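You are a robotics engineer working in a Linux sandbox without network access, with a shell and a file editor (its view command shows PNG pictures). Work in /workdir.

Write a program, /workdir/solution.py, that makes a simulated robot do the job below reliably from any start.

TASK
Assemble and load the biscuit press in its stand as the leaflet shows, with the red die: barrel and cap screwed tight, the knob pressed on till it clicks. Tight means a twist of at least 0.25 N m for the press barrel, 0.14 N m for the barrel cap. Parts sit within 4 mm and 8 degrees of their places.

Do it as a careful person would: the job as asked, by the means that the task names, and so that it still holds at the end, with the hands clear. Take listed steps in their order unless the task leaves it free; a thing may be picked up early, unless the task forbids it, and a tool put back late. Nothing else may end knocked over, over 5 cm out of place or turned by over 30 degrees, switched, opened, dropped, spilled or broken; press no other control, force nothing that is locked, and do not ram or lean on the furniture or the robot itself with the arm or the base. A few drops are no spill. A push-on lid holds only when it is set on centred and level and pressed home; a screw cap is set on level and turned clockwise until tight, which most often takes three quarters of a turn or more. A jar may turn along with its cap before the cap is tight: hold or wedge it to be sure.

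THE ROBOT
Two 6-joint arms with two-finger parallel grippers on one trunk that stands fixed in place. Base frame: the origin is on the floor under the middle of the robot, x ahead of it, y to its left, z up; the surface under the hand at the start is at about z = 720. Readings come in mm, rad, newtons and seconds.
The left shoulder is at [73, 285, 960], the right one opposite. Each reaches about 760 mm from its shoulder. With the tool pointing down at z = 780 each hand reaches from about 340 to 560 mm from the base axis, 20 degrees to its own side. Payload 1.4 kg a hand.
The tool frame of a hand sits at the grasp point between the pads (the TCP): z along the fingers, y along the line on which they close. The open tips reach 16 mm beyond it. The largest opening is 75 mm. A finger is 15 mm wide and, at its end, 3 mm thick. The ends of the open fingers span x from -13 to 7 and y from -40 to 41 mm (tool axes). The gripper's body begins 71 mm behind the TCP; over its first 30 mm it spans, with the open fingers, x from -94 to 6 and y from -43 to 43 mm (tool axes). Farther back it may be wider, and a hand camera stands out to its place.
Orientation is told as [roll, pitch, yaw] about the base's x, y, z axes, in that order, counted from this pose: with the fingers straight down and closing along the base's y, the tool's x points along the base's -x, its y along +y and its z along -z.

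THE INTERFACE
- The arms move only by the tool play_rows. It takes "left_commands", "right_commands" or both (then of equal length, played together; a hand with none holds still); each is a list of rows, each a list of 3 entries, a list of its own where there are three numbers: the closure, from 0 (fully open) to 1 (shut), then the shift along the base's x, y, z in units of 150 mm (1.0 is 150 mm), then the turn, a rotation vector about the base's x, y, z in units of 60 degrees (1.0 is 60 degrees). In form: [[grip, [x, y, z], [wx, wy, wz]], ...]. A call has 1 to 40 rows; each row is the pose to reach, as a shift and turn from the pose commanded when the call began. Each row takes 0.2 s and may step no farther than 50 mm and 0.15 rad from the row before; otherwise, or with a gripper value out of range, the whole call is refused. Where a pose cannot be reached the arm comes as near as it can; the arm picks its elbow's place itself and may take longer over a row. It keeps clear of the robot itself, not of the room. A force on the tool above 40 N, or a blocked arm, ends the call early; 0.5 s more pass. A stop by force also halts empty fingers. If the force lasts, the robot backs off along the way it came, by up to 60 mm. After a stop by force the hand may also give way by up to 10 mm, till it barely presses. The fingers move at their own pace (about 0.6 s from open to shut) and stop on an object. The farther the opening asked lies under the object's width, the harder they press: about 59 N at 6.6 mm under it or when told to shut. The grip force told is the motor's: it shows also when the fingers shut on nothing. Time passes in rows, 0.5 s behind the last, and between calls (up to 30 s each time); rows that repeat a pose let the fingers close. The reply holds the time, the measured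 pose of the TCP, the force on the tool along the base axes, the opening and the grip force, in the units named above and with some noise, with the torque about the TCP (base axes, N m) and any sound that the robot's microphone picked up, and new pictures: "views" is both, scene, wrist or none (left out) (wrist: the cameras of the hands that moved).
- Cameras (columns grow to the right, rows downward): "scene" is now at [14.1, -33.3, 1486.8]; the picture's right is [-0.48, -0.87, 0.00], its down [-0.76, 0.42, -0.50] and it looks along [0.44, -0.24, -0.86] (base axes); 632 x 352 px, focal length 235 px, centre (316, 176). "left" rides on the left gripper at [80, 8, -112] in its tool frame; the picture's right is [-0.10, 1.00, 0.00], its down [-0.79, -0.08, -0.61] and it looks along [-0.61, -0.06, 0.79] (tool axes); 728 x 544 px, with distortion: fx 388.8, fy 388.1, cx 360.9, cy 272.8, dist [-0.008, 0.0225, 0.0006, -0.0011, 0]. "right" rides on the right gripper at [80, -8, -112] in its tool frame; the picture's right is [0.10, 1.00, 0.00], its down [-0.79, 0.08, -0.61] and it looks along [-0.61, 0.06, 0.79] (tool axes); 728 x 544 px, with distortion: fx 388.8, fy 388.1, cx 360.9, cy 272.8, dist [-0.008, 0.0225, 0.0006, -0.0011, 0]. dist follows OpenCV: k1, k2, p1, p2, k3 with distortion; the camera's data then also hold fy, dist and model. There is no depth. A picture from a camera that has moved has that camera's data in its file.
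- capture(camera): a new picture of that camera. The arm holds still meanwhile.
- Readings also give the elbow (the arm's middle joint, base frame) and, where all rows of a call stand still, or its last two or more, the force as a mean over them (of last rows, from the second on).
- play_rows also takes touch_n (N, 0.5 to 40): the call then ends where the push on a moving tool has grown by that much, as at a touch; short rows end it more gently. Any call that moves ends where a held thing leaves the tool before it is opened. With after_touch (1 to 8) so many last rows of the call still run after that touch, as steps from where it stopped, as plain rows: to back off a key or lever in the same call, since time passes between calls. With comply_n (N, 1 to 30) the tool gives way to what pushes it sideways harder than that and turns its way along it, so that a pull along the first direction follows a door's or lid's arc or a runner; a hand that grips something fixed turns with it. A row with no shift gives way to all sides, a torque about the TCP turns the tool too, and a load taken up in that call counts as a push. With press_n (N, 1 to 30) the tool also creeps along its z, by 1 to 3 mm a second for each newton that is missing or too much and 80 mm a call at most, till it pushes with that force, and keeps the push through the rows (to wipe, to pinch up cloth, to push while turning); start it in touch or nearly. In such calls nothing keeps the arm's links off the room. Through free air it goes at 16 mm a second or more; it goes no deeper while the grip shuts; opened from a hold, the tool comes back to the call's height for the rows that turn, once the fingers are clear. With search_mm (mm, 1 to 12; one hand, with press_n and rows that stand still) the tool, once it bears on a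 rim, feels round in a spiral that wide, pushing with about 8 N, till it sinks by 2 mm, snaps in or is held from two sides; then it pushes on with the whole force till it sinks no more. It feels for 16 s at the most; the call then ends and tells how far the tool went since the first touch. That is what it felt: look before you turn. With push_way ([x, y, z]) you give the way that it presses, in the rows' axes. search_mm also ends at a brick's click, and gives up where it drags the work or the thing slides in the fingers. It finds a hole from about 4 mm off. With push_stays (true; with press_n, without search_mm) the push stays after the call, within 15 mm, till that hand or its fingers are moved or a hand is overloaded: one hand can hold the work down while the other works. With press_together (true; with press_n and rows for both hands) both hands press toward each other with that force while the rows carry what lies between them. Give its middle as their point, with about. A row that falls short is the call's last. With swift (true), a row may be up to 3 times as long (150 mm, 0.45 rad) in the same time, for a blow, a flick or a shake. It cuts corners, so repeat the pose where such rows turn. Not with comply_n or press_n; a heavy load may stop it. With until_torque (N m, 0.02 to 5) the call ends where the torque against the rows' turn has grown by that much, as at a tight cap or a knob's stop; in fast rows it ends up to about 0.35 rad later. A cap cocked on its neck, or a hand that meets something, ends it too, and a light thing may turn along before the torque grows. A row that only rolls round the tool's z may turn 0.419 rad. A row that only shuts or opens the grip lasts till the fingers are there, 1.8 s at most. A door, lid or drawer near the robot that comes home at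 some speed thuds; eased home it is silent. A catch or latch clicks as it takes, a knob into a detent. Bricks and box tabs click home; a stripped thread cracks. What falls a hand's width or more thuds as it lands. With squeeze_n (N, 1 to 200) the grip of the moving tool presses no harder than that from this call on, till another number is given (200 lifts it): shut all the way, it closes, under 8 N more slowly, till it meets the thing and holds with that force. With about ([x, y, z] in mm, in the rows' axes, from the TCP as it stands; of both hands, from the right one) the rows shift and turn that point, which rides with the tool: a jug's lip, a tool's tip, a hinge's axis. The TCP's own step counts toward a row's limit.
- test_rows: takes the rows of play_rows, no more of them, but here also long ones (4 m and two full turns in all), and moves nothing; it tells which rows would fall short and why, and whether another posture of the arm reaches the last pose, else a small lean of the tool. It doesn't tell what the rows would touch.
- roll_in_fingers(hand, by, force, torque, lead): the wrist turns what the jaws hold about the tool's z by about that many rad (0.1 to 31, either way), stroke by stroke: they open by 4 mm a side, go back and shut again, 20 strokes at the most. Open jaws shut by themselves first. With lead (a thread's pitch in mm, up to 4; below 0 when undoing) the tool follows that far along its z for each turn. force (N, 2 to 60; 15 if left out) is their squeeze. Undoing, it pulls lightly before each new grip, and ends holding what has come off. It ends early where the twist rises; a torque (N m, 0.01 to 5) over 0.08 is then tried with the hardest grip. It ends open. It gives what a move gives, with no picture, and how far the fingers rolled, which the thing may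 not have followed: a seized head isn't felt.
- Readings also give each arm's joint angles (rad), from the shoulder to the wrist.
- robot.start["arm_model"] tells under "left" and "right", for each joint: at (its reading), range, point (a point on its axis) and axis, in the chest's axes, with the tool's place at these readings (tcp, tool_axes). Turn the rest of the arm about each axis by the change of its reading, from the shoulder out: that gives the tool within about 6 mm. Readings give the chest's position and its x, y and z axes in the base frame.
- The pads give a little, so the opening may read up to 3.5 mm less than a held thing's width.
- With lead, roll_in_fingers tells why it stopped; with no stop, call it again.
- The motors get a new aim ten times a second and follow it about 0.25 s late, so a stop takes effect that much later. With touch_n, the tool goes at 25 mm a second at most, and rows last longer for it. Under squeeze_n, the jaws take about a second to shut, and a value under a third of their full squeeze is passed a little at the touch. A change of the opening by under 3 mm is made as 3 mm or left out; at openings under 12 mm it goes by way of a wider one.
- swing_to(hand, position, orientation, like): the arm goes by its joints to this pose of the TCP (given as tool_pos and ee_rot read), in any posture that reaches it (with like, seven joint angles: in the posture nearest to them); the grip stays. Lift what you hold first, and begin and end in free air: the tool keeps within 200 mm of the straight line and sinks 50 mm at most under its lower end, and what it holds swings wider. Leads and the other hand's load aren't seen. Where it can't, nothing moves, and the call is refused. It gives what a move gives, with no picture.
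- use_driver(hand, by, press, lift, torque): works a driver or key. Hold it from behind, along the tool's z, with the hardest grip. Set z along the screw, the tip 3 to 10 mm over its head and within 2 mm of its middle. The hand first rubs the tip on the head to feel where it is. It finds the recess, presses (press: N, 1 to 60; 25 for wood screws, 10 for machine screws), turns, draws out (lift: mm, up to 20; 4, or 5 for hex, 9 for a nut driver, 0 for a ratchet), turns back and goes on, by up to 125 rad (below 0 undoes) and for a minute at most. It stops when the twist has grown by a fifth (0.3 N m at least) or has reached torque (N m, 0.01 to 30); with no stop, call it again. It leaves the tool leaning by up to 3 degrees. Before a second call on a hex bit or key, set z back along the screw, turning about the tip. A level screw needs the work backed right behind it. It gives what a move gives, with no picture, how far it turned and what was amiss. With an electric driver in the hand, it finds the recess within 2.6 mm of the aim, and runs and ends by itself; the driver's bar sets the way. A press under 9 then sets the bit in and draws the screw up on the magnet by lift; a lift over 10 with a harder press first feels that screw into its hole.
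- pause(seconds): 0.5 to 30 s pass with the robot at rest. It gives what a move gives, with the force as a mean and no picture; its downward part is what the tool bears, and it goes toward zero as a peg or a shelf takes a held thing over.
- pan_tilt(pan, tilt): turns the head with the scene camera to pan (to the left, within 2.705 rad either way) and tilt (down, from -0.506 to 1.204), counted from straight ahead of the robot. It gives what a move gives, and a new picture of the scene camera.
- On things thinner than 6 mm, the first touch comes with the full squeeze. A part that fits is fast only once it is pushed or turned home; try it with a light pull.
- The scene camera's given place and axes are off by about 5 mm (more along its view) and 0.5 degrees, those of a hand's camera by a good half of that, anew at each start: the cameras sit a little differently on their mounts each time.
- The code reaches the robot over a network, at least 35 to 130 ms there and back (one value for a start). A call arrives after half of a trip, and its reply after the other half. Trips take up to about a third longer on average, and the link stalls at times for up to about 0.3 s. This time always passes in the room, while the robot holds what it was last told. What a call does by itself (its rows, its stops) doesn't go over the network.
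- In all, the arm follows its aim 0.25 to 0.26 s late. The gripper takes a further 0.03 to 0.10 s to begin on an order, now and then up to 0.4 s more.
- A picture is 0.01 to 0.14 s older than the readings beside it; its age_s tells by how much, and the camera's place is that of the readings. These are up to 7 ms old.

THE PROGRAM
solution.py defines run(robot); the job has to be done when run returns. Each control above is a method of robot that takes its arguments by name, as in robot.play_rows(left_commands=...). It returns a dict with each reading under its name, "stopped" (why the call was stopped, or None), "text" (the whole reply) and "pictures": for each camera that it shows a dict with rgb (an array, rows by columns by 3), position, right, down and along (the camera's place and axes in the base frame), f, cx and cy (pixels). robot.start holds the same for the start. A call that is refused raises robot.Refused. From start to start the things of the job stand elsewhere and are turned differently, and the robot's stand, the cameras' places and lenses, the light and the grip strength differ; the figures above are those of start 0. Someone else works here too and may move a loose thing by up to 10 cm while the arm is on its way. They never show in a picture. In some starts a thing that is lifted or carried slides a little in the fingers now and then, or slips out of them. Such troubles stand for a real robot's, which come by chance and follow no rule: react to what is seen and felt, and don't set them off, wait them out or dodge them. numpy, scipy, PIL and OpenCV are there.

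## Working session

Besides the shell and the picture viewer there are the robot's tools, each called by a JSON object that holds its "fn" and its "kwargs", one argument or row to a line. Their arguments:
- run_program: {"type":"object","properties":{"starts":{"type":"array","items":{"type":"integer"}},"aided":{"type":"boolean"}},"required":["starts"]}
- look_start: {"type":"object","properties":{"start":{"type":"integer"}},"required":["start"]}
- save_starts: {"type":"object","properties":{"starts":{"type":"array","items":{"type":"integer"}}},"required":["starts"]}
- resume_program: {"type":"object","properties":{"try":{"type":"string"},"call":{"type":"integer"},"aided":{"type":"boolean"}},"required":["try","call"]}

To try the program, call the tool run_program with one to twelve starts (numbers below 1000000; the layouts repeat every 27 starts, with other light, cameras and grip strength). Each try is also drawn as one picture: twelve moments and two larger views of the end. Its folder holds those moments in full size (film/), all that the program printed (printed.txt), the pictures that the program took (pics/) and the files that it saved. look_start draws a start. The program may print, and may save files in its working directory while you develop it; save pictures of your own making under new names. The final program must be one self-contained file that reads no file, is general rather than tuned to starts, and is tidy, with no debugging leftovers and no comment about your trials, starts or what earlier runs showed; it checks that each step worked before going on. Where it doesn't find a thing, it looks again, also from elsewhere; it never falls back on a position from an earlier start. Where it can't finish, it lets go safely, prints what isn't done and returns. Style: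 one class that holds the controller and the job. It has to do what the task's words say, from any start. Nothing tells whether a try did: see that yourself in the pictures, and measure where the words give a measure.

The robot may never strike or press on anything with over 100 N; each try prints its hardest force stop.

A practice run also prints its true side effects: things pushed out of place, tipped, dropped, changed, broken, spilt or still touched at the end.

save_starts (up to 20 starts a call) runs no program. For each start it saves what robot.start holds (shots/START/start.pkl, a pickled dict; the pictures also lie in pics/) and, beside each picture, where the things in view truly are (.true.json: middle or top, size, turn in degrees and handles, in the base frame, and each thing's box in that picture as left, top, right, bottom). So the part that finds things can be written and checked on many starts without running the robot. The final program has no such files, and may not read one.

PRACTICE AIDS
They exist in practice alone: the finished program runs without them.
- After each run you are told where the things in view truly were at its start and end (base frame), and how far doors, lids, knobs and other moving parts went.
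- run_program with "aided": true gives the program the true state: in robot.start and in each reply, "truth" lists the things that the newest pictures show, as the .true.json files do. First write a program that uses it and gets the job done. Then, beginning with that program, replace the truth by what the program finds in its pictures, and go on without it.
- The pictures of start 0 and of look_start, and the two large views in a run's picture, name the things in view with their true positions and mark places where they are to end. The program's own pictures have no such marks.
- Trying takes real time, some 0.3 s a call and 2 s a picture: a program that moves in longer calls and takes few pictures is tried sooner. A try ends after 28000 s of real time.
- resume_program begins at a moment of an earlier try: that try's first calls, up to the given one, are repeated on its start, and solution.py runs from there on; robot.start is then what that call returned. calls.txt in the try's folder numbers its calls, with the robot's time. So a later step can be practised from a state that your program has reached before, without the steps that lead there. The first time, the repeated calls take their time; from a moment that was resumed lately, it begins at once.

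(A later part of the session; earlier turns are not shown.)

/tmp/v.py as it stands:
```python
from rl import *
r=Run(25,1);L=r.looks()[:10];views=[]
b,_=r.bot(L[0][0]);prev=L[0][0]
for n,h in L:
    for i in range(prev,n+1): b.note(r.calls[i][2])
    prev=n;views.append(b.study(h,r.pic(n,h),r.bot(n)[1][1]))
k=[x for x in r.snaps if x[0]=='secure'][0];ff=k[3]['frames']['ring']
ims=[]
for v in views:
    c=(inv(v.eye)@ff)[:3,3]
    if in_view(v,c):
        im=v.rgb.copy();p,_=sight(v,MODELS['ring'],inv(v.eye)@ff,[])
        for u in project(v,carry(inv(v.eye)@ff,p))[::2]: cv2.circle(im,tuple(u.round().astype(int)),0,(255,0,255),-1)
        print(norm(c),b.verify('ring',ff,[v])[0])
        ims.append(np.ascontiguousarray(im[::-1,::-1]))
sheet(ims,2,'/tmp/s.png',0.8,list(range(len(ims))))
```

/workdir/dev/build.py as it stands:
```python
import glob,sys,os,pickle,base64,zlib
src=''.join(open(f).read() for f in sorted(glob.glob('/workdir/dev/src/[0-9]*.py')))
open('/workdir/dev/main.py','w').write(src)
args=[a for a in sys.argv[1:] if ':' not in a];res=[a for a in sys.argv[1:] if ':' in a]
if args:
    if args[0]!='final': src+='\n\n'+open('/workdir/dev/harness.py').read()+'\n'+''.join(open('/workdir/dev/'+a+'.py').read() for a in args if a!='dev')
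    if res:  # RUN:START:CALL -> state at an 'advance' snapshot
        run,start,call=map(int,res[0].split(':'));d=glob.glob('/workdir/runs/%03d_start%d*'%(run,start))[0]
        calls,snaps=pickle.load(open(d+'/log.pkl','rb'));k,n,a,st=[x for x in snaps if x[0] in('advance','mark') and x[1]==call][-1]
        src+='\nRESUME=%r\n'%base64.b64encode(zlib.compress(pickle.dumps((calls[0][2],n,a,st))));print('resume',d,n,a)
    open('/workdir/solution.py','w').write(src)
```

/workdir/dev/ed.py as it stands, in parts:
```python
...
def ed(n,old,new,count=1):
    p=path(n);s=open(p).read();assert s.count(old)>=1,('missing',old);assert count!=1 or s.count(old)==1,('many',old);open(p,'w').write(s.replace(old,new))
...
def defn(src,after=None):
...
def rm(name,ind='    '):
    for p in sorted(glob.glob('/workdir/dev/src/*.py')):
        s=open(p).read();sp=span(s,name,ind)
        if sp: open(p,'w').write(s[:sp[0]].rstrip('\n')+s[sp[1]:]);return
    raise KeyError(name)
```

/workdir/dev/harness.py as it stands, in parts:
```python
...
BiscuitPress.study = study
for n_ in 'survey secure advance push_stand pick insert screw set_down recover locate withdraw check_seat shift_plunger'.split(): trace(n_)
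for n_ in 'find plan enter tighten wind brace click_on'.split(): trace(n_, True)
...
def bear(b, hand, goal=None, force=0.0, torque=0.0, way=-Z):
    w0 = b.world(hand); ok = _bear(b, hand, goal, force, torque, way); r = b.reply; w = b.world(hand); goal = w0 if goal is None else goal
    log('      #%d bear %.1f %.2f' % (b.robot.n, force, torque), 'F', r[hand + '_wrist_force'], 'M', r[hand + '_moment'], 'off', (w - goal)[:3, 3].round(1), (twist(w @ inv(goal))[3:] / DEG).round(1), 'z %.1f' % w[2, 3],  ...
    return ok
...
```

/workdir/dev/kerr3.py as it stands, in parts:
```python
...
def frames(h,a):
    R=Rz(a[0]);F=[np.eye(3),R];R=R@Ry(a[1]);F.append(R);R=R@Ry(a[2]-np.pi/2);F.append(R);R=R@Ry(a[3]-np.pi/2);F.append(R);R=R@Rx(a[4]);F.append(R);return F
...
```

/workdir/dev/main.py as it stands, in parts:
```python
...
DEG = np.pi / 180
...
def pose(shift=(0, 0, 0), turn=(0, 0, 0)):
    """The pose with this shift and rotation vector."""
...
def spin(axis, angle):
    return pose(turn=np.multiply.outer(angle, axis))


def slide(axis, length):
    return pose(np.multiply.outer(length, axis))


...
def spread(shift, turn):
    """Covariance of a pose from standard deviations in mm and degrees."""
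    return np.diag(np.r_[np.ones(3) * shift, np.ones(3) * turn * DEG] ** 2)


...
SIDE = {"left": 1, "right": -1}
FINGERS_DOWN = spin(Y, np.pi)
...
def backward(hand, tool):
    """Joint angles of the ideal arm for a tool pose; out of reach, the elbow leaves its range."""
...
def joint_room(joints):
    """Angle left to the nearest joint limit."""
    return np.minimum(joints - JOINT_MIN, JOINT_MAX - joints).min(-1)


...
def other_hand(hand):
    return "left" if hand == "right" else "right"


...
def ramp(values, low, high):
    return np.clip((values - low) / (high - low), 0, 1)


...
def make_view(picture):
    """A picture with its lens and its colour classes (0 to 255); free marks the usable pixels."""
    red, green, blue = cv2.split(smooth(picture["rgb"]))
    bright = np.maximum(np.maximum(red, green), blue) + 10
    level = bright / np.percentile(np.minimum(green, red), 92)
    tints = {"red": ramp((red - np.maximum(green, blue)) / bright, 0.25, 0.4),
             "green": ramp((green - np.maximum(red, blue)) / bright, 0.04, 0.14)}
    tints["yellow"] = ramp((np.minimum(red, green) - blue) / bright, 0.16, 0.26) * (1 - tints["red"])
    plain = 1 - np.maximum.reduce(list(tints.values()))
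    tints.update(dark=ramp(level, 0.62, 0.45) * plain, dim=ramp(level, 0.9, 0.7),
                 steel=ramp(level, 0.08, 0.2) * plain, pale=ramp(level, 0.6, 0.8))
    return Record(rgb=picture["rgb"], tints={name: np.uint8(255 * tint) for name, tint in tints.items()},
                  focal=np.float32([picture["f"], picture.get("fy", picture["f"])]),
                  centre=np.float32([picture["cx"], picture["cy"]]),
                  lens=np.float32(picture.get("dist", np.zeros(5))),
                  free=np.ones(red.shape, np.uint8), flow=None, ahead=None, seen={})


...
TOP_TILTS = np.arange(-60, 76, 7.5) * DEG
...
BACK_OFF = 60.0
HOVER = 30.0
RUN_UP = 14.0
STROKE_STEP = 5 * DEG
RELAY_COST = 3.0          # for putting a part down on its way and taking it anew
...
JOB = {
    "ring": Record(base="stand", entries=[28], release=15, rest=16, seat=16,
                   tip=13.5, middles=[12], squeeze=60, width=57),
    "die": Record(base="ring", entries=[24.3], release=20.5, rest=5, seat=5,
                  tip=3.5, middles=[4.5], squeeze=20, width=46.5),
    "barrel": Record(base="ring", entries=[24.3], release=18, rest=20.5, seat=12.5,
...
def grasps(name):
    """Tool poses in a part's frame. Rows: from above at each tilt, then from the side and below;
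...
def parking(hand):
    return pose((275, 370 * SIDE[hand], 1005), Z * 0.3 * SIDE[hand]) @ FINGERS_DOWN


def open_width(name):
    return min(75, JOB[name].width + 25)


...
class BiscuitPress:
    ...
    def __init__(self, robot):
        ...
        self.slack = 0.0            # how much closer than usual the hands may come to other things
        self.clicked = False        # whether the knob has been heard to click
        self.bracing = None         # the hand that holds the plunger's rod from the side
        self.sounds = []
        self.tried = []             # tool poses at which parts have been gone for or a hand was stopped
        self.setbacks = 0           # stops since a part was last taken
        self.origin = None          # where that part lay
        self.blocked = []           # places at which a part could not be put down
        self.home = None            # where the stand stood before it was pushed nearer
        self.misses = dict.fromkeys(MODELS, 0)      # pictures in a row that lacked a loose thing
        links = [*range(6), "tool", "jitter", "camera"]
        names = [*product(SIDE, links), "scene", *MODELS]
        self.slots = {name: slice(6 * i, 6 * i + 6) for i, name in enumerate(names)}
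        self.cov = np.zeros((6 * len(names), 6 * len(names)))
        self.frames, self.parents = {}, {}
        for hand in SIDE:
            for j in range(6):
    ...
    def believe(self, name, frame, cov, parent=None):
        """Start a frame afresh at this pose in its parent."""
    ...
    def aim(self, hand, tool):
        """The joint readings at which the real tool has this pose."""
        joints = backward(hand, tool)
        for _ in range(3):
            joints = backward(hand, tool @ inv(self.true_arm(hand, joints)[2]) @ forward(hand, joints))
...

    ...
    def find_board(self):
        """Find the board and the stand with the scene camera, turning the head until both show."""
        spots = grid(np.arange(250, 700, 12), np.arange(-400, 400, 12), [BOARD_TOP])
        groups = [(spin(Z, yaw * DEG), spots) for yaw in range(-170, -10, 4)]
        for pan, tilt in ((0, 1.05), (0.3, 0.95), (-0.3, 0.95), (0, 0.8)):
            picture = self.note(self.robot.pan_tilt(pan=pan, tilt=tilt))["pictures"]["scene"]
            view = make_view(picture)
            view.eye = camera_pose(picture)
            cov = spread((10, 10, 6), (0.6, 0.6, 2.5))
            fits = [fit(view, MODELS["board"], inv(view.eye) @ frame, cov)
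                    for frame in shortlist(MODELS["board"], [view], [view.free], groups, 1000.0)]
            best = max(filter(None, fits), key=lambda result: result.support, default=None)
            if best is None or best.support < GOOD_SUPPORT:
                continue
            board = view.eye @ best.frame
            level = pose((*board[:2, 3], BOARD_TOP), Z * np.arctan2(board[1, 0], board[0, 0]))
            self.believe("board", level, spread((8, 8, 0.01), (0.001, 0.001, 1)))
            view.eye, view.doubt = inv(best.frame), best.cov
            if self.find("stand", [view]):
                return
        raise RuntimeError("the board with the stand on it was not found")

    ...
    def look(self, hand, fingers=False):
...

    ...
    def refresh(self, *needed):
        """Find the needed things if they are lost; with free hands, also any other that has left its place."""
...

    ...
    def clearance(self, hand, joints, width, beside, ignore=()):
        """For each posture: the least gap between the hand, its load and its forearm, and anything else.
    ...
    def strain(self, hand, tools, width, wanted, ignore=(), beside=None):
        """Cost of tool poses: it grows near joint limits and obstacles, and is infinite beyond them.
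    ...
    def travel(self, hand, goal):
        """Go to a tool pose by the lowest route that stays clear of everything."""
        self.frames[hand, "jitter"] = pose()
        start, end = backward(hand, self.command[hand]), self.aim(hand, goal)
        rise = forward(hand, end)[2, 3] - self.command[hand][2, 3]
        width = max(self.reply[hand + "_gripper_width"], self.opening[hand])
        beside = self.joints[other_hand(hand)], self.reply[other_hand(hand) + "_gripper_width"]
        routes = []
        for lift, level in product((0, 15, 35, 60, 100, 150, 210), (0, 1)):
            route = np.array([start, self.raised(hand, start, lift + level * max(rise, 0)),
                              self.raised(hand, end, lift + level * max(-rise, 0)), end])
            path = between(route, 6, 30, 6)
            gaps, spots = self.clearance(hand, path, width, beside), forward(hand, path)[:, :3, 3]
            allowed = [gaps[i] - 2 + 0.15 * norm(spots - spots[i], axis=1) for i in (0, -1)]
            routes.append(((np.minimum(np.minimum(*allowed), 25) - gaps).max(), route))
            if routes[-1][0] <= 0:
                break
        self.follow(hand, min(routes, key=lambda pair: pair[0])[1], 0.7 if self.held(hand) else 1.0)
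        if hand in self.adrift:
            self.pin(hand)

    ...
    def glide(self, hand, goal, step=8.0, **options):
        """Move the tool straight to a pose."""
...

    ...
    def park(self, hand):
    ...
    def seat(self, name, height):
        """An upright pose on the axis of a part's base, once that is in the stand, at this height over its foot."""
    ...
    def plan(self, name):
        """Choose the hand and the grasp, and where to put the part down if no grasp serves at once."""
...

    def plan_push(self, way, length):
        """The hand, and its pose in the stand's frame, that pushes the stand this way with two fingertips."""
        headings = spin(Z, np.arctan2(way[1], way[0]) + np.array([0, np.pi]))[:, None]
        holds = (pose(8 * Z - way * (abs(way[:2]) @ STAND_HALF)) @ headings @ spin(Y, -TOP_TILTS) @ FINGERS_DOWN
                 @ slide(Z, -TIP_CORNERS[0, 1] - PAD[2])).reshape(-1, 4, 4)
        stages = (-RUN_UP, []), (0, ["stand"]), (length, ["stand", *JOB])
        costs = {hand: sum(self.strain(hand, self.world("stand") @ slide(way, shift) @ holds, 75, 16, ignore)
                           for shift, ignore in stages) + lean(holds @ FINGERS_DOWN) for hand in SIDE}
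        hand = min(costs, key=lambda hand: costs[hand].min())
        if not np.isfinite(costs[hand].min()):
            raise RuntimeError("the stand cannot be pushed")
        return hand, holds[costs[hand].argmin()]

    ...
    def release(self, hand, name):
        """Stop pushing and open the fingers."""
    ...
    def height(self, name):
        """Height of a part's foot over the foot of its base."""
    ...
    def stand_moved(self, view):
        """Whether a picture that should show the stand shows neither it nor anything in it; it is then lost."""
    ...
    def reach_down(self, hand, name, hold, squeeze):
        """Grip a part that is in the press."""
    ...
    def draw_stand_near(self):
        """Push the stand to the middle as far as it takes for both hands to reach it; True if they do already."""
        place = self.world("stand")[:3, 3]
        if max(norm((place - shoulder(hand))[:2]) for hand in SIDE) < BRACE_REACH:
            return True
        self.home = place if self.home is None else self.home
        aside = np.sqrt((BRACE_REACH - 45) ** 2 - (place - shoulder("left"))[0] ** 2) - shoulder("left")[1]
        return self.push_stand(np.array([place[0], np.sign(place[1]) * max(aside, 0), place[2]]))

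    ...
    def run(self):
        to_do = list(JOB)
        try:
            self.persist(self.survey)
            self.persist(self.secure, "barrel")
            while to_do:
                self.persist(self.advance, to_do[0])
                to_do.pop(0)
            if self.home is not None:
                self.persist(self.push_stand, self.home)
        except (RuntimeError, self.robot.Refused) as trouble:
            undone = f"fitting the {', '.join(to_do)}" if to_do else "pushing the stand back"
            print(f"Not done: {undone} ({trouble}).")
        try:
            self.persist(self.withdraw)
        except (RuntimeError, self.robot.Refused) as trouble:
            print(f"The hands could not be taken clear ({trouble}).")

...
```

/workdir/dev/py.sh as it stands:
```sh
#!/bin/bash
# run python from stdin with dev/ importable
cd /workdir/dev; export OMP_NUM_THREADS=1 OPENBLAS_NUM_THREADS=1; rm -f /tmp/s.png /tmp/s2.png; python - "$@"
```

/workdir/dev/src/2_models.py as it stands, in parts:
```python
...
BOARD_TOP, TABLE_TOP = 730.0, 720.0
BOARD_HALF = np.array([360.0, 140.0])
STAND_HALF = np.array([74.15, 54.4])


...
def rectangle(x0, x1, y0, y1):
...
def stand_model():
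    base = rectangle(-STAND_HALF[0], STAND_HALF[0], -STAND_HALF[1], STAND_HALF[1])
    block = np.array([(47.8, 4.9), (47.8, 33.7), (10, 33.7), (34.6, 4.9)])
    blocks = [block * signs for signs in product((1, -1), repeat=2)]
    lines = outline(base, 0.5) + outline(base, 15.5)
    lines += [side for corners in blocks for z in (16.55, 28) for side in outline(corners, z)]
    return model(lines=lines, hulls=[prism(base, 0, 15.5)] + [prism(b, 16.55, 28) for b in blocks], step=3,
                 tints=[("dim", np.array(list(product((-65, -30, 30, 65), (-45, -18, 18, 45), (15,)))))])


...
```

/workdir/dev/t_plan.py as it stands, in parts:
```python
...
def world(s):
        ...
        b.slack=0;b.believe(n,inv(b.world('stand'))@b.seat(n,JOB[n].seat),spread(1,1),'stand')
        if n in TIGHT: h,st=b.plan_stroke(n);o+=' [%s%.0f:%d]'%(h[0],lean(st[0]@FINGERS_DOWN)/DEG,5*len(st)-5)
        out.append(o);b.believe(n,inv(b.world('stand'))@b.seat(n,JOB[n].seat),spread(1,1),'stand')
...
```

```bash
cd /workdir/dev; ./py.sh <<'E'
from t_plan import *
np.set_printoptions(precision=0,suppress=True,linewidth=220)
b=world(25)
for n in list(JOB)[:-1]: b.believe(n,inv(b.world('stand'))@b.seat(n,JOB[n].seat),spread(1,1),'stand')
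way=-Y;length=165
for way,pre in ((-Y,0),(Y,165),(X,0),(-X,165)):
    b2=copy.deepcopy(b);b2.frames['stand']=b2.frames['stand']@slide(-way,pre)
    headings = spin(Z, np.arctan2(way[1], way[0]) + np.array([0, np.pi]))[:, None]
    holds = (pose(8 * Z - way * (abs(way[:2]) @ STAND_HALF)) @ headings @ spin(Y, -TOP_TILTS) @ FINGERS_DOWN @ slide(Z, -16)).reshape(-1, 4, 4)
    print(way,b2.world('stand')[:3,3])
    for shift,ignore in ((-14, []), (0, ["stand"]), (length, ["stand", *JOB])):
        T=b2.world('stand')@slide(way,shift)@holds;j=b2.aim('right',T)
        print(shift,'room',joint_room(j)/DEG);print('   gap',b2.clearance('right',j,75,(backward('left',parking('left')),75),ignore))
print(TOP_TILTS/DEG)
E
```

```text
[-0. -1. -0.] [ 566. -344.  730.]
-14 room [ -6.  -6.  -6.   3.  17.  23.  25.  27.  27.  27.  25.  22.  18.  12.  -6.  -7. -13. -21. -32. -11.  -6.  -6.  -6.  -6.   9.  19.  23.  26.  27.  27.  27.  24.  21.  16.   6.  -6. -14. -25.]
   gap [ -31.  -30.  -31.  -37.  -33.  -42.  -49.  -40.  -33.  -32.  -35.  -48.  -58.  -67.  -72.  -70.  -78.  -93.  -90. -118. -120.  -99.  -74.  -52.  -48.  -33.  -17.  -14.  -19.  -24.  -23.  -29.  -35.  -44.  -51.  -40.
  -36.  -40.]
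0 room [ -7.  -6.  -6.  -6.  12.  21.  24.  26.  27.  27.  26.  23.  20.  15.   6.  -6. -11. -19. -31.  -9.  -6.  -6.  -6.  -4.  15.  22.  25.  26.  27.  27.  26.  22.  19.  12.  -6.  -8. -16. -28.]
   gap [ -28.  -22.  -20.  -30.  -40.  -32.  -47.  -40.  -39.  -29.  -33.  -34.  -45.  -53.  -59.  -59.  -76.  -83.  -81. -108. -109.  -98.  -74.  -51.  -34.  -19.   -9.  -16.  -15.  -20.  -27.  -29.  -40.  -42.  -44.  -30.
  -36.  -39.]
165 room [-22. -16. -11.  -6.  -6.  -6.  -6.  -6.  -6.   5.  19.  26.  31.  34.  36.  35.  28.  20.  13.  21.  27.  29.  27.  25.  23.  20.  18.  16.  13.  -6.  -6.  -6.  -8. -13. -19. -26. -34. -43.]
   gap [-10.  -2.  18.  19.  17.  16.  16.  18.  18.  18.  18.  17.  17.  15.  14.  13. -14. -26. -46. -23. -12.  -1.  13.  15.  17.  18.  19.  19.  18.  18.  15.  12.  11.  11.  16.  -9. -19. -27.]
[0. 1. 0.] [ 595. -182.  730.]
-14 room [  7.   9.  10.  10.   9.   8.   6.  -6.  -6.  -6.  -6.  -6.  -9. -14. -19. -26. -33. -40. -48. -28. -22. -16. -11.  -7.  -6.  -6.  -6.  -6.  -6.  -6.  -6.  -6.  18.  28.  35.  31.  24.  17.]
   gap [-24. -28. -35. -37. -33. -42. -49. -41. -35. -31. -31. -25. -11. -10.  -8.   3.  -5. -17. -17. -10.  -6.   4.   2.  -7.  -9.  -9.  -8.  -8.  -8. -17. -22. -30. -35. -44. -51. -39. -39. -46.]
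0 room [ 10.  11.  12.  12.  11.  10.   8.  -6.  -6.  -6.  -6.  -6.  -8. -13. -19. -25. -32. -40. -48. -28. -21. -16. -11.  -6.  -6.  -6.  -6.  -6.  -6.  -6.  -6.   6.  21.  30.  36.  31.  23.  16.]
   gap [-23. -20. -21. -30. -40. -32. -47. -40. -34. -36. -28. -28. -16.  -4.   6.  13.  -5. -18. -18. -12.  -4.   8.  12.   7.   1.  -5. -11. -11. -13. -19. -28. -29. -40. -42. -44. -40. -28. -46.]
165 room [ -6.  12.  22.  27.  30.  29.  27.  24.  22.  19.  16.  10.  -6.  -6.  -9. -15. -21. -30. -40. -18. -12.  -7.  -6.  -6.  -6.  -6.  -6.  15.  23.  28.  30.  31.  31.  28.  24.  20.  12.  -7.]
   gap [-22. -12. -11.  13.  15.  17.  18.  19.  19.  18.  18.  17.  16.  13.  12.  14. -11. -18. -31. -11.  -6.  12.  18.  17.  17.  17.  19.  19.  18.  18.  17.  17.  15.  14.  13. -14. -26. -45.]
[1. 0. 0.] [ 566. -344.  730.]
-14 room [-59. -58. -58. -58. -57. -57. -57. -57. -57. -58. -58. -58. -59. -59. -59. -60. -60. -61. -61. -39. -34. -28. -22. -17. -11.  -6.  -6.  -6.  -6.  -6.  -6.  33.  50.  61.  62.  52.  37.  23.]
   gap [-37. -33. -38. -39. -49. -53. -49. -40. -34. -34. -40. -34. -36. -30. -42. -48. -51. -45. -33. -47. -48. -41. -38. -35. -46. -48. -47. -40. -27. -20. -27. -28. -30. -42. -51. -56. -46. -46.]
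0 room [-59. -58. -58. -57. -57. -57. -57. -57. -57. -58. -58. -58. -59. -59. -59. -60. -60. -61. -61. -39. -34. -28. -22. -17. -11.  -6.  -6.  -6.  -6.  -6.  17.  41.  56.  63.  64.  49.  34.  20.]
   gap [-27. -34. -40. -31. -39. -48. -49. -40. -33. -35. -41. -33. -35. -30. -42. -48. -51. -45. -33. -47. -48. -41. -39. -35. -46. -49. -46. -39. -27. -19. -23. -28. -35. -42. -51. -45. -38. -46.]
165 room [-57. -56. -55. -55. -54. -54. -54. -55. -55. -56. -56. -57. -57. -58. -59. -59. -60. -60. -61. -37. -32. -27. -22. -16. -11.   7.  25.  39.  52.  66.  64.  55.  46.  39.  33.  19.   1. -16.]
   gap [-23.  -9.  -1.  13.  15.  17.  18.  19.  19.  18.  18.  17.  17.  15.  15.  18.  -7. -21. -25. -10.   3.  20.  20.  17.  17.  18.  19.  19.  18.  18.  17.  17.  15.  14.  13.  -5. -26. -46.]
[-1. -0. -0.] [ 404. -315.  730.]
-14 room [-17.  -6.   5.  15.  25.  34.  44.  54.  48.  39.  31.  23.  15.   8.   1.  -4. -39. -65. -79. -61. -51. -43. -44. -45. -46. -47. -49. -50. -51. -53. -54. -55. -56. -57. -58. -59. -60. -60.]
   gap [-37. -33. -38. -39. -49. -53. -49. -40. -32. -19.  -9.   4.  -4. -12. -18. -10. -23. -39. -52. -67. -58. -47. -33. -17.   2.   8.   0. -13. -22. -24. -34. -28. -30. -42. -51. -56. -46. -46.]
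0 room [-25. -10.   1.  12.  22.  32.  42.  52.  51.  43.  34.  26.  18.  11.   4.  -0. -30. -56. -73. -57. -46. -46. -46. -46. -47. -48. -50. -51. -52. -53. -54. -55. -56. -57. -58. -59. -60. -60.]
   gap [-37. -34. -40. -31. -39. -48. -49. -40. -35. -31. -21.  -8.   8.   2.  -4.  -7. -10. -26. -46. -53. -44. -33. -19.  -3.  13.   6. -11. -10. -17. -27. -25. -28. -35. -42. -51. -45. -38. -46.]
165 room [-37. -32. -27. -22. -16. -11.  -6.  19.  35.  49.  63.  69.  59.  51.  43.  37.  22.   5. -12. -57. -56. -55. -55. -55. -55. -55. -55. -55. -56. -56. -57. -57. -58. -59. -59. -60. -60. -61.]
   gap [ -8.   8.  21.  21.  18.  17.  18.  19.  19.  18.  18.  17.  17.  15.  14.  13.  -5. -26. -46. -23. -12.  -1.  13.  15.  17.  18.  19.  19.  18.  18.  17.  17.  14.  15.  18.  -6. -20. -23.]
[-60. -52. -45. -38. -30. -22. -15.  -7.   0.   7.  15.  22.  30.  38.  45.  52.  60.  68.  75.]
```

```bash
cd /workdir/dev; python - <<'E'
from ed import *
rm('plan_push');rm('push_stand')
ed(4,"RUN_UP = 14.0\n","")
ed(2,"STAND_HALF = np.array([74.15, 54.4])\n","")
ed(2,"    base = rectangle(-STAND_HALF[0], STAND_HALF[0], -STAND_HALF[1], STAND_HALF[1])\n","    base = rectangle(-74.15, 74.15, -54.4, 54.4)\n")
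defn('''    def plan_drag(self, shift):
        """The hand, and its pose in the barrel's frame, that drags the whole press by this shift."""
        holds = grasps("barrel")[len(TOP_TILTS):].reshape(-1, 4, 4)
        tools = self.seat("barrel", self.height("barrel")) @ holds
        stages = (tools @ slide(Z, -BACK_OFF), []), (tools, ["barrel"]), (pose(shift) @ tools, ["stand", *JOB])
        costs = {hand: sum(self.strain(hand, poses, 75, 16, ignore) for poses, ignore in stages) + holds[:, 2, 3] / 30
                 for hand in SIDE}
        hand = min(costs, key=lambda hand: costs[hand].min())
        if not np.isfinite(costs[hand].min()):
            raise RuntimeError("the stand cannot be moved")
        return hand, holds[costs[hand].argmin()]''',after='plan_stroke')
defn('''    def drag_stand(self, target):
        """Take the barrel from the side and slide the stand with it toward a place; True once it is there."""
        self.refresh("stand")
        shift = (target - self.world("stand")[:3, 3]) * (1, 1, 0)
        if norm(shift) < 20:
            return True
        hand, hold = self.plan_drag(shift)
        self.park(other_hand(hand))
        self.opening[hand] = open_width("barrel")
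        self.travel(hand, self.seat("barrel", self.height("barrel")) @ hold @ slide(Z, -BACK_OFF))
        if self.stand_moved(self.look(hand)):
            return False
        if self.reach_down(hand, "barrel", hold, 60):
            start, way, force = self.world(hand), shift / norm(shift), 0.0
            grasp = inv(start) @ self.world("stand")
            self.lost.add("stand")
            for length in np.arange(0, norm(shift), 5):
                self.bear(hand, slide(way, length) @ start, force, way=way)
                force = np.clip(force + 0.08 * (length - (self.world(hand) - start)[:3, 3] @ way), 0, 15)
            self.bear(hand)
            dragged = inv(self.world("board")) @ self.world(hand) @ grasp
            self.believe("stand", level(dragged, 0), spread((3, 3, 0.2), (0.1, 0.1, 3)), "board")
        self.release(hand, "barrel")
        self.glide(hand, self.world(hand) @ slide(Z, -BACK_OFF))
        self.stand_moved(self.look(hand))
        return False''',after='tighten')
ed(8,"self.push_stand","self.drag_stand",0)
ed(8,'"""Push the stand to the middle','"""Drag the stand to the middle')
ed(8,'"pushing the stand back"','"putting the stand back"')
ed(4,"before it was pushed nearer","before it was dragged nearer")
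defn('''def level(frame, height):
    """The upright pose at this height that is nearest to a pose."""
    return pose((*frame[:2, 3], height), Z * np.arctan2(frame[1, 0], frame[0, 0]))''',after='lean')
ed(5,'''            board = view.eye @ best.frame
            level = pose((*board[:2, 3], BOARD_TOP), Z * np.arctan2(board[1, 0], board[0, 0]))
            self.believe("board", level, spread((8, 8, 0.01), (0.001, 0.001, 1)))
''','''            self.believe("board", level(view.eye @ best.frame, BOARD_TOP), spread((8, 8, 0.01), (0.001, 0.001, 1)))
''')
ed(3,"    level = bright / np.percentile","    shade = bright / np.percentile")
ed(3,"ramp(level,","ramp(shade,",0)
ed(6,"for lift, level in product((0, 15, 35, 60, 100, 150, 210), (0, 1)):","for lift, even in product((0, 15, 35, 60, 100, 150, 210), (0, 1)):")
ed(6,"lift + level *","lift + even *",0)
s=open('harness.py').read().replace('push_stand','drag_stand');open('harness.py','w').write(s)
E
python build.py dev; ./py.sh <<'E'
from t_plan import *
b=world(25)
for n in list(JOB)[:-1]: b.believe(n,inv(b.world('stand'))@b.seat(n,JOB[n].seat),spread(1,1),'stand')
home=b.world('stand')[:3,3]
b.drag_stand=lambda t:t;tg=b.draw_stand_near();print(tg)
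for target in (tg,home):
    shift=target-b.world('stand')[:3,3]
    h,hold=b.plan_drag(shift);T=b.seat('barrel',12.5)@hold;print(h,hold[2,3],T,b.aim(h,T)/DEG,b.aim(h,pose(shift)@T)/DEG,b.strain(h,T[None],75,16,['barrel']),sep='\n')
    b.frames['stand']=inv(b.world('board'))@pose(shift)@b.world('stand')
    if target is not home:
        b.frames['plunger']=slide(Z,16.5)@b.frames['plunger'];p=b.plan('knob');print(b.world('stand')[:3,3],p.hand,p.cost,len(p.spots),b.slack)
        b.frames['plunger']=slide(Z,-16.5)@b.frames['plunger'];b.believe('knob',inv(b.world('stand'))@b.seat('knob',54),spread(1,1),'stand')
E
./py.sh < /tmp/v.py; python t_find.py 25 1,5
```

```text
[ 566.  -176.4  730. ]
right
34.633974596215566
[[  -0.4    0.6    0.7  558.3]
 [   0.3    0.8   -0.6 -337.6]
 [  -0.9    0.    -0.5  793.1]
 [   0.     0.     0.     1. ]]
[  5.8  40.6 114.3 -26.1 -38.5 -27.2]
[ 27.2  48.2  94.    3.2 -53.2 -50. ]
[1.6]
[ 566.  -176.4  730. ] right 3.2010377407416932 0 0.0
right
34.633974596215566
[[  -0.5    0.2    0.9  556.1]
 [   0.1    1.    -0.2 -174.7]
 [  -0.9    0.    -0.5  793.1]
 [   0.     0.     0.     1. ]]
[ 21.3  40.6 116.5 -33.9 -26.8 -16.9]
[ -3.2  37.7 124.7 -43.1  -5.9  -3.4]
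[1.7]
425.1974230833648 0.09827507917358458
485.8292542042555 0.43049944626389397
512.989402659816 0.2333133844723697
580.4277414897381 0.46502154568229165
300.0280567994179 0.8142286290073308
305.07522672360926 0.847226357201836
025_start1 58s gre 0.76/0.00 | yel 0.88/0.30 | die 0.87/0.34 | kno 0.62/0.49 | dou 0.87/0.21 | cap 0.80/0.29 | bar 0.54/0.43 dir1 | rin 0.76/0.75 BAD [ 410.1 -111.1   24.2] 83 | plu 0.64/0.44
025_start5 56s gre 0.77/0.00 | yel 0.63/0.33 | die 0.82/0.22 | kno 0.77/0.00 | dou 0.83/0.29 | cap 0.79/0.30 | bar 0.66/0.42 dir-1 | rin 0.66/0.54 | plu 0.64/0.36
```

```bash
cd /workdir/dev; wc -l src/*.py; cat src/3_vision.py
```

```text
   230 src/1_geometry.py
   183 src/2_models.py
   265 src/3_vision.py
   260 src/4_filter.py
   187 src/5_finding.py
   179 src/6_motion.py
   169 src/7_planning.py
   480 src/8_job.py
     3 src/9_run.py
  1956 total

# ---------------------------------------------------------------- pictures

def ramp(values, low, high):
    return np.clip((values - low) / (high - low), 0, 1)


def smooth(rgb):
    return cv2.GaussianBlur(np.float32(rgb), (0, 0), 0.7)


def gradients(view):
    image = smooth(view.rgb)
    return cv2.Sobel(image, -1, 1, 0, scale=1 / 8), cv2.Sobel(image, -1, 0, 1, scale=1 / 8)


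def make_view(picture):
    """A picture with its lens and its colour classes (0 to 255); free marks the usable pixels."""
    red, green, blue = cv2.split(smooth(picture["rgb"]))
    bright = np.maximum(np.maximum(red, green), blue) + 10
    shade = bright / np.percentile(np.minimum(green, red), 92)
    tints = {"red": ramp((red - np.maximum(green, blue)) / bright, 0.25, 0.4),
             "green": ramp((green - np.maximum(red, blue)) / bright, 0.04, 0.14)}
    tints["yellow"] = ramp((np.minimum(red, green) - blue) / bright, 0.16, 0.26) * (1 - tints["red"])
    plain = 1 - np.maximum.reduce(list(tints.values()))
    tints.update(dark=ramp(shade, 0.62, 0.45) * plain, dim=ramp(shade, 0.9, 0.7),
                 steel=ramp(shade, 0.08, 0.2) * plain, pale=ramp(shade, 0.6, 0.8))
    return Record(rgb=picture["rgb"], tints={name: np.uint8(255 * tint) for name, tint in tints.items()},
                  focal=np.float32([picture["f"], picture.get("fy", picture["f"])]),
                  centre=np.float32([picture["cx"], picture["cy"]]),
                  lens=np.float32(picture.get("dist", np.zeros(5))),
                  free=np.ones(red.shape, np.uint8), flow=None, ahead=None, seen={})


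def camera_pose(picture):
    axes = np.array([picture["right"], picture["down"], picture["along"]], float).T
    return pose(picture["position"], Rotation.from_matrix(axes).as_rotvec())


def project(view, points):
    """Pixels of points in the camera's frame."""
    depth = np.maximum(points[..., 2], 1)
    x, y = points[..., 0] / depth, points[..., 1] / depth
    k1, k2, p1, p2, _ = view.lens
    r = np.minimum(x * x + y * y, 3)
    gain = 1 + r * (k1 + r * k2) + 2 * (p1 * y + p2 * x).clip(-0.01, 0.01)
    return np.stack([x * gain + p2 * r, y * gain + p1 * r], -1) * view.focal + view.centre


def sample(image, pixels):
    """Image values at an (m, n, 2) array of pixels; zero outside."""
    return cv2.remap(image, np.float32(pixels).clip(-9, 9999), None, cv2.INTER_LINEAR)


def cover(view, free, points):
    """Clear the mask where a convex piece lies, given by its corners in the camera's frame."""
    if points[:, 2].min() > 5:
        corners = cv2.convexHull(project(view, points).round().astype(np.int32))
        cv2.fillConvexPoly(free, corners, 0)
        cv2.polylines(free, [corners], True, 0, 5)


def flow(view, blur):
    """Edge directions as doubled-angle vectors of about unit length, blurred."""
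    if view.flow is None:
        dx, dy = gradients(view)
        xx, yy, xy = (cv2.transform(pair, np.full((1, 3), 1 / 3)) for pair in (dx * dx, dy * dy, dx * dy))
        weight = view.free / (xx + yy + 6 + cv2.GaussianBlur(xx + yy, (0, 0), 3))
        view.flow = np.float16(np.dstack([(xx - yy) * weight, 2 * xy * weight]))
    return cv2.GaussianBlur(np.float32(view.flow), (0, 0), blur)


def edges(shape, eye):
    """Edge points and tangents of a shape that it does not itself hide from the eye."""
    sides = []
    for r, z0, z1 in shape.walls:
        opening = np.arccos(r / max(r, np.hypot(eye[0], eye[1])))
        for angle in np.arctan2(eye[1], eye[0]) + np.array([opening, -opening]):
            sides.append([(r * np.cos(angle), r * np.sin(angle), z) for z in (z0, z1)])
    points, tangents = (np.vstack(pair) for pair in zip((shape.points, shape.tangents), along(sides, 2)))
    shown = ~hidden(shape, points, eye)
    return points[shown], tangents[shown]


def concealed(points, others):
    """Which points of the camera's frame lie behind other things, given as (shape, pose)."""
    out = np.zeros(len(points), bool)
    for shape, frame in others:
        back = inv(frame)
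        out |= hidden(shape, carry(back, points), back[:3, 3], -0.3)
    return out


def sight(view, shape, frame, others):
    """The edges of a shape at a pose (camera frame) that the picture can show."""
    points, tangents = edges(shape, inv(frame)[:3, 3])
    seen = carry(frame, points)
    pixels = project(view, seen)
    shown = (seen[:, 2] > 30) & (pixels > 3).all(1) & (pixels < np.array(view.free.shape[::-1]) - 4).all(1)
    free = sample(view.free, pixels[None])[0] > 0
    shown &= free if view.ahead is None else free | (seen @ view.ahead[:3] + view.ahead[3] > 0)
    shown[shown] = ~concealed(seen[shown], others)
    return points[shown], tangents[shown]


def image_normals(view, frame, points, tangents):
    pixels = project(view, carry(frame, points))
    way = project(view, carry(frame, points + 0.1 * tangents)) - pixels
    return pixels, way[:, ::-1] * (-1, 1) / (norm(way, axis=1, keepdims=True) + 1e-9)


def thin(points, tangents, most):
    keep = np.linspace(0, len(points) - 1, min(most, len(points))).astype(int)
    return points[keep], tangents[keep]


def colour_votes(view, shape, frames, middle, free, others=()):
    """For poses near a middle one: the summed colour agreement of the tint points, and how many show."""
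    agree, shown = np.zeros((2, len(frames)))
    eye = inv(middle)[:3, 3]
    for tint, points in shape.tints:
        if len(shape.walls):
            points = carry(spin(Z, np.arctan2(eye[1], eye[0])), points)
            points = points[(distance(shape, points) < 0) | ~hidden(shape, points, eye)]
        points = points[~concealed(carry(middle, points), others)]
        if len(points):
            pixels = project(view, carry(np.float32(frames), np.float32(points)))
            usable = sample(free, pixels)
            agree += (sample(view.tints[tint], pixels) * usable).sum(1) / 255
            shown += usable.sum(1)
    return agree, shown


def edge_votes(view, frames, middle, points, tangents, field, free):
    """For poses near a middle one: the summed edge agreement of the points, and how many show."""
    x, y = image_normals(view, middle, points, tangents)[1].T
    pixels = project(view, carry(np.float32(frames), np.float32(points)))
    found, usable = sample(field, pixels), sample(free, pixels)
    return (found[..., 0] * usable) @ (x * x - y * y) + (found[..., 1] * usable) @ (2 * x * y), usable.sum(1)


def pixel_slopes(view, frame, points, normals):
    """How a small motion of the frame moves each point's pixel along its normal."""
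    seen = carry(frame, points)
    pull = normals * view.focal / seen[:, 2:]
    pull = np.c_[pull, -(pull * seen[:, :2]).sum(1) / seen[:, 2]] @ frame[:3, :3]
    return np.c_[pull, np.cross(points, pull)]


def anneal(view, shape, guess, cov, others):
    """Coarse pose search: ever narrower random draws from the prior, kept by edges and colour.

    The wider the prior is in the picture, the more searches are made; each gives one pose.
    """
    points, tangents = thin(*sight(view, shape, guess, others), 110)
    if len(points) < 12:
        return
    root = np.linalg.cholesky(cov)
    slopes = pixel_slopes(view, guess, points, image_normals(view, guess, points, tangents)[1])
    doubt = np.sqrt(((slopes @ root) ** 2).sum(1).mean())
    for _ in range(int(np.clip(doubt / 4, 1, 8))):
        best, width = np.zeros((1, 6)), 1.3
        while doubt * width > 1.2:
            count = int(np.clip(150 * doubt * width, 600, 6000))
            draws = np.vstack([best, CHANCE.choice(best, count) + width * CHANCE.standard_normal((count, 6))])
            frames = guess @ nudge(draws @ root.T)
            field = flow(view, 4 if doubt * width > 14 else 2.5 if doubt * width > 5 else 1.2)
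            score = edge_votes(view, frames, frames[0], points, tangents, field, view.free)[0] / len(points)
            agree, shown = colour_votes(view, shape, frames, frames[0], view.free, others)
            score *= (agree + 2) / (shown + 2) * np.exp(-0.004 * (draws**2).sum(1))
            best, width = draws[np.argsort(-score)[:25]], width * 0.4
        yield guess @ nudge(root @ best[0])


def edge_offsets(contrast, pixels, normals, reach):
    """The three strongest edges across each pixel's normal: their offsets and weights."""
    steps = np.arange(-reach - 1, reach + 1.01, 0.5)
    line = pixels[:, None] + steps[:, None] * normals[:, None]
    dx, dy = (sample(image, line) for image in contrast)
    x, y = normals[:, 0, None, None], normals[:, 1, None, None]
    across, aside = (np.sqrt((g**2).mean(2)) for g in (dx * x + dy * y, dy * x - dx * y))
    before, here, after = across[:, :-2], across[:, 1:-1], across[:, 2:]
    peak = (here > before) & (here >= after) & (here > 1.2) & (aside[:, 1:-1] < 0.5 * here + 0.3)
    offsets = steps[1:-1] + 0.25 * (before - after) / np.minimum(before - 2 * here + after, -1e-6)
    order = np.argsort(-here * peak, 1)[:, :3]
    return np.take_along_axis(offsets * peak, order, 1), np.take_along_axis(ramp(here, 0, 8) * peak, order, 1)


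def refine(view, shape, frame, guess, cov, others):
    """Pull a pose onto the picture's edges, against a prior; None if too little of the shape shows."""
    prior, contrast = inv(cov), gradients(view)
    for reach, scale in ((4, 2), (3, 1.2), (2, 0.7)):
        points, tangents = sight(view, shape, frame, others)
        if len(points) < 16:
            return None
        pixels, normals = image_normals(view, frame, points, tangents)
        offsets, strengths = edge_offsets(contrast, pixels, normals, reach)
        slopes, rows = pixel_slopes(view, frame, points, normals), np.arange(len(points))
        for _ in range(4):
            misses = offsets - ((project(view, carry(frame, points)) - pixels) * normals).sum(1)[:, None]
            weights = strengths / (1 + (misses / scale) ** 2) ** 2
            miss, weight = misses[rows, weights.argmax(1)], weights.max(1)
            information = prior + slopes.T @ (slopes * weight[:, None])
            pull = slopes.T @ (weight * miss) - prior @ twist(inv(guess) @ frame)
            frame = frame @ nudge(solve(information, pull))
    step = twist(inv(guess) @ frame)
    agree, shown = colour_votes(view, shape, frame[None], frame, view.free, others)
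    allowed = np.maximum(1, 0.45 * view.focal[0] / carry(frame, points)[:, 2])
    matched = ((abs(misses) < allowed[:, None]) * ramp(strengths, 0, 0.3)).max(1)
    support = matched.mean() * (agree[0] + 3) / (shown[0] + 3)
    return Record(frame=frame, cov=inv(information), support=support, surprise=step @ prior @ step,
                  count=len(points), share=len(points) / len(edges(shape, inv(frame)[:3, 3])[0]))


def fit(view, shape, guess, cov, others=()):
    """The best fit of a shape to a picture from a prior pose (camera frame), or None."""
    results = [refine(view, shape, start, guess, cov, others) for start in anneal(view, shape, guess, cov, others)]
    return max(filter(None, results), key=lambda result: result.support - result.surprise / 200, default=None)


def in_view(view, point, margin=90):
    """Whether a point of the camera's frame lies in or near the picture."""
    pixel = project(view, point)
    return point[2] > 40 and (pixel > -margin).all() and (pixel < np.array(view.free.shape[::-1]) + margin).all()


def shows(view, name):
    """Whether a picture has confirmed a thing."""
    return name in view.seen and view.seen[name].good


def shortlist(shape, views, masks, groups, tile=120.0, count=8):
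    """The most promising distinct poses among groups of candidates (turn, positions), over all views."""
    sources = [(view, inv(view.eye), flow(view, 2.0), free) for view, free in zip(views, masks)]
    scores, poses = [np.zeros(0)], [np.zeros((0, 4, 4))]
    for turn, spots in groups:
        tiles = np.floor(spots[:, :2] / tile) @ (1, 1000)
        for key in np.unique(tiles):
            frames = pose(spots[tiles == key]) @ turn
            middle = pose(spots[tiles == key].mean(0)) @ turn
            usable = [source for source in sources if in_view(source[0], (source[1] @ middle)[:3, 3])]
            usable = sorted(usable, key=lambda source: norm((source[1] @ middle)[:3, 3]))[:4]
            agree, shown = sum((np.array(colour_votes(view, shape, back @ frames, back @ middle, free))
                                for view, back, _, free in usable), np.zeros((2, len(frames))))
            colour = agree / (shown + 1)
            frames, colour = frames[colour > 0.45], colour[colour > 0.45]
            if len(frames):
                agree, shown = sum(np.array(edge_votes(
                    view, back @ frames, back @ middle, *thin(*edges(shape, inv(back @ middle)[:3, 3]), 60),
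                    field, free)) for view, back, field, free in usable)
                score = agree / (shown + 40) * colour
                kept = np.argsort(score)[-40:]
                scores.append(score[kept])
                poses.append(frames[kept])
    poses, best = np.vstack(poses)[np.argsort(-np.concatenate(scores))], []
    while len(poses) and len(best) < count:
        best.append(poses[0])
        poses = poses[(norm(poses[:, :3, 3] - best[-1][:3, 3], axis=1) > 14)
                      | (poses[:, :3, 2] @ best[-1][:3, 2] < 0.7)]
    return best


def grid(*axes):
    return np.stack(np.meshgrid(*axes, indexing="ij"), -1).reshape(-1, len(axes))
```

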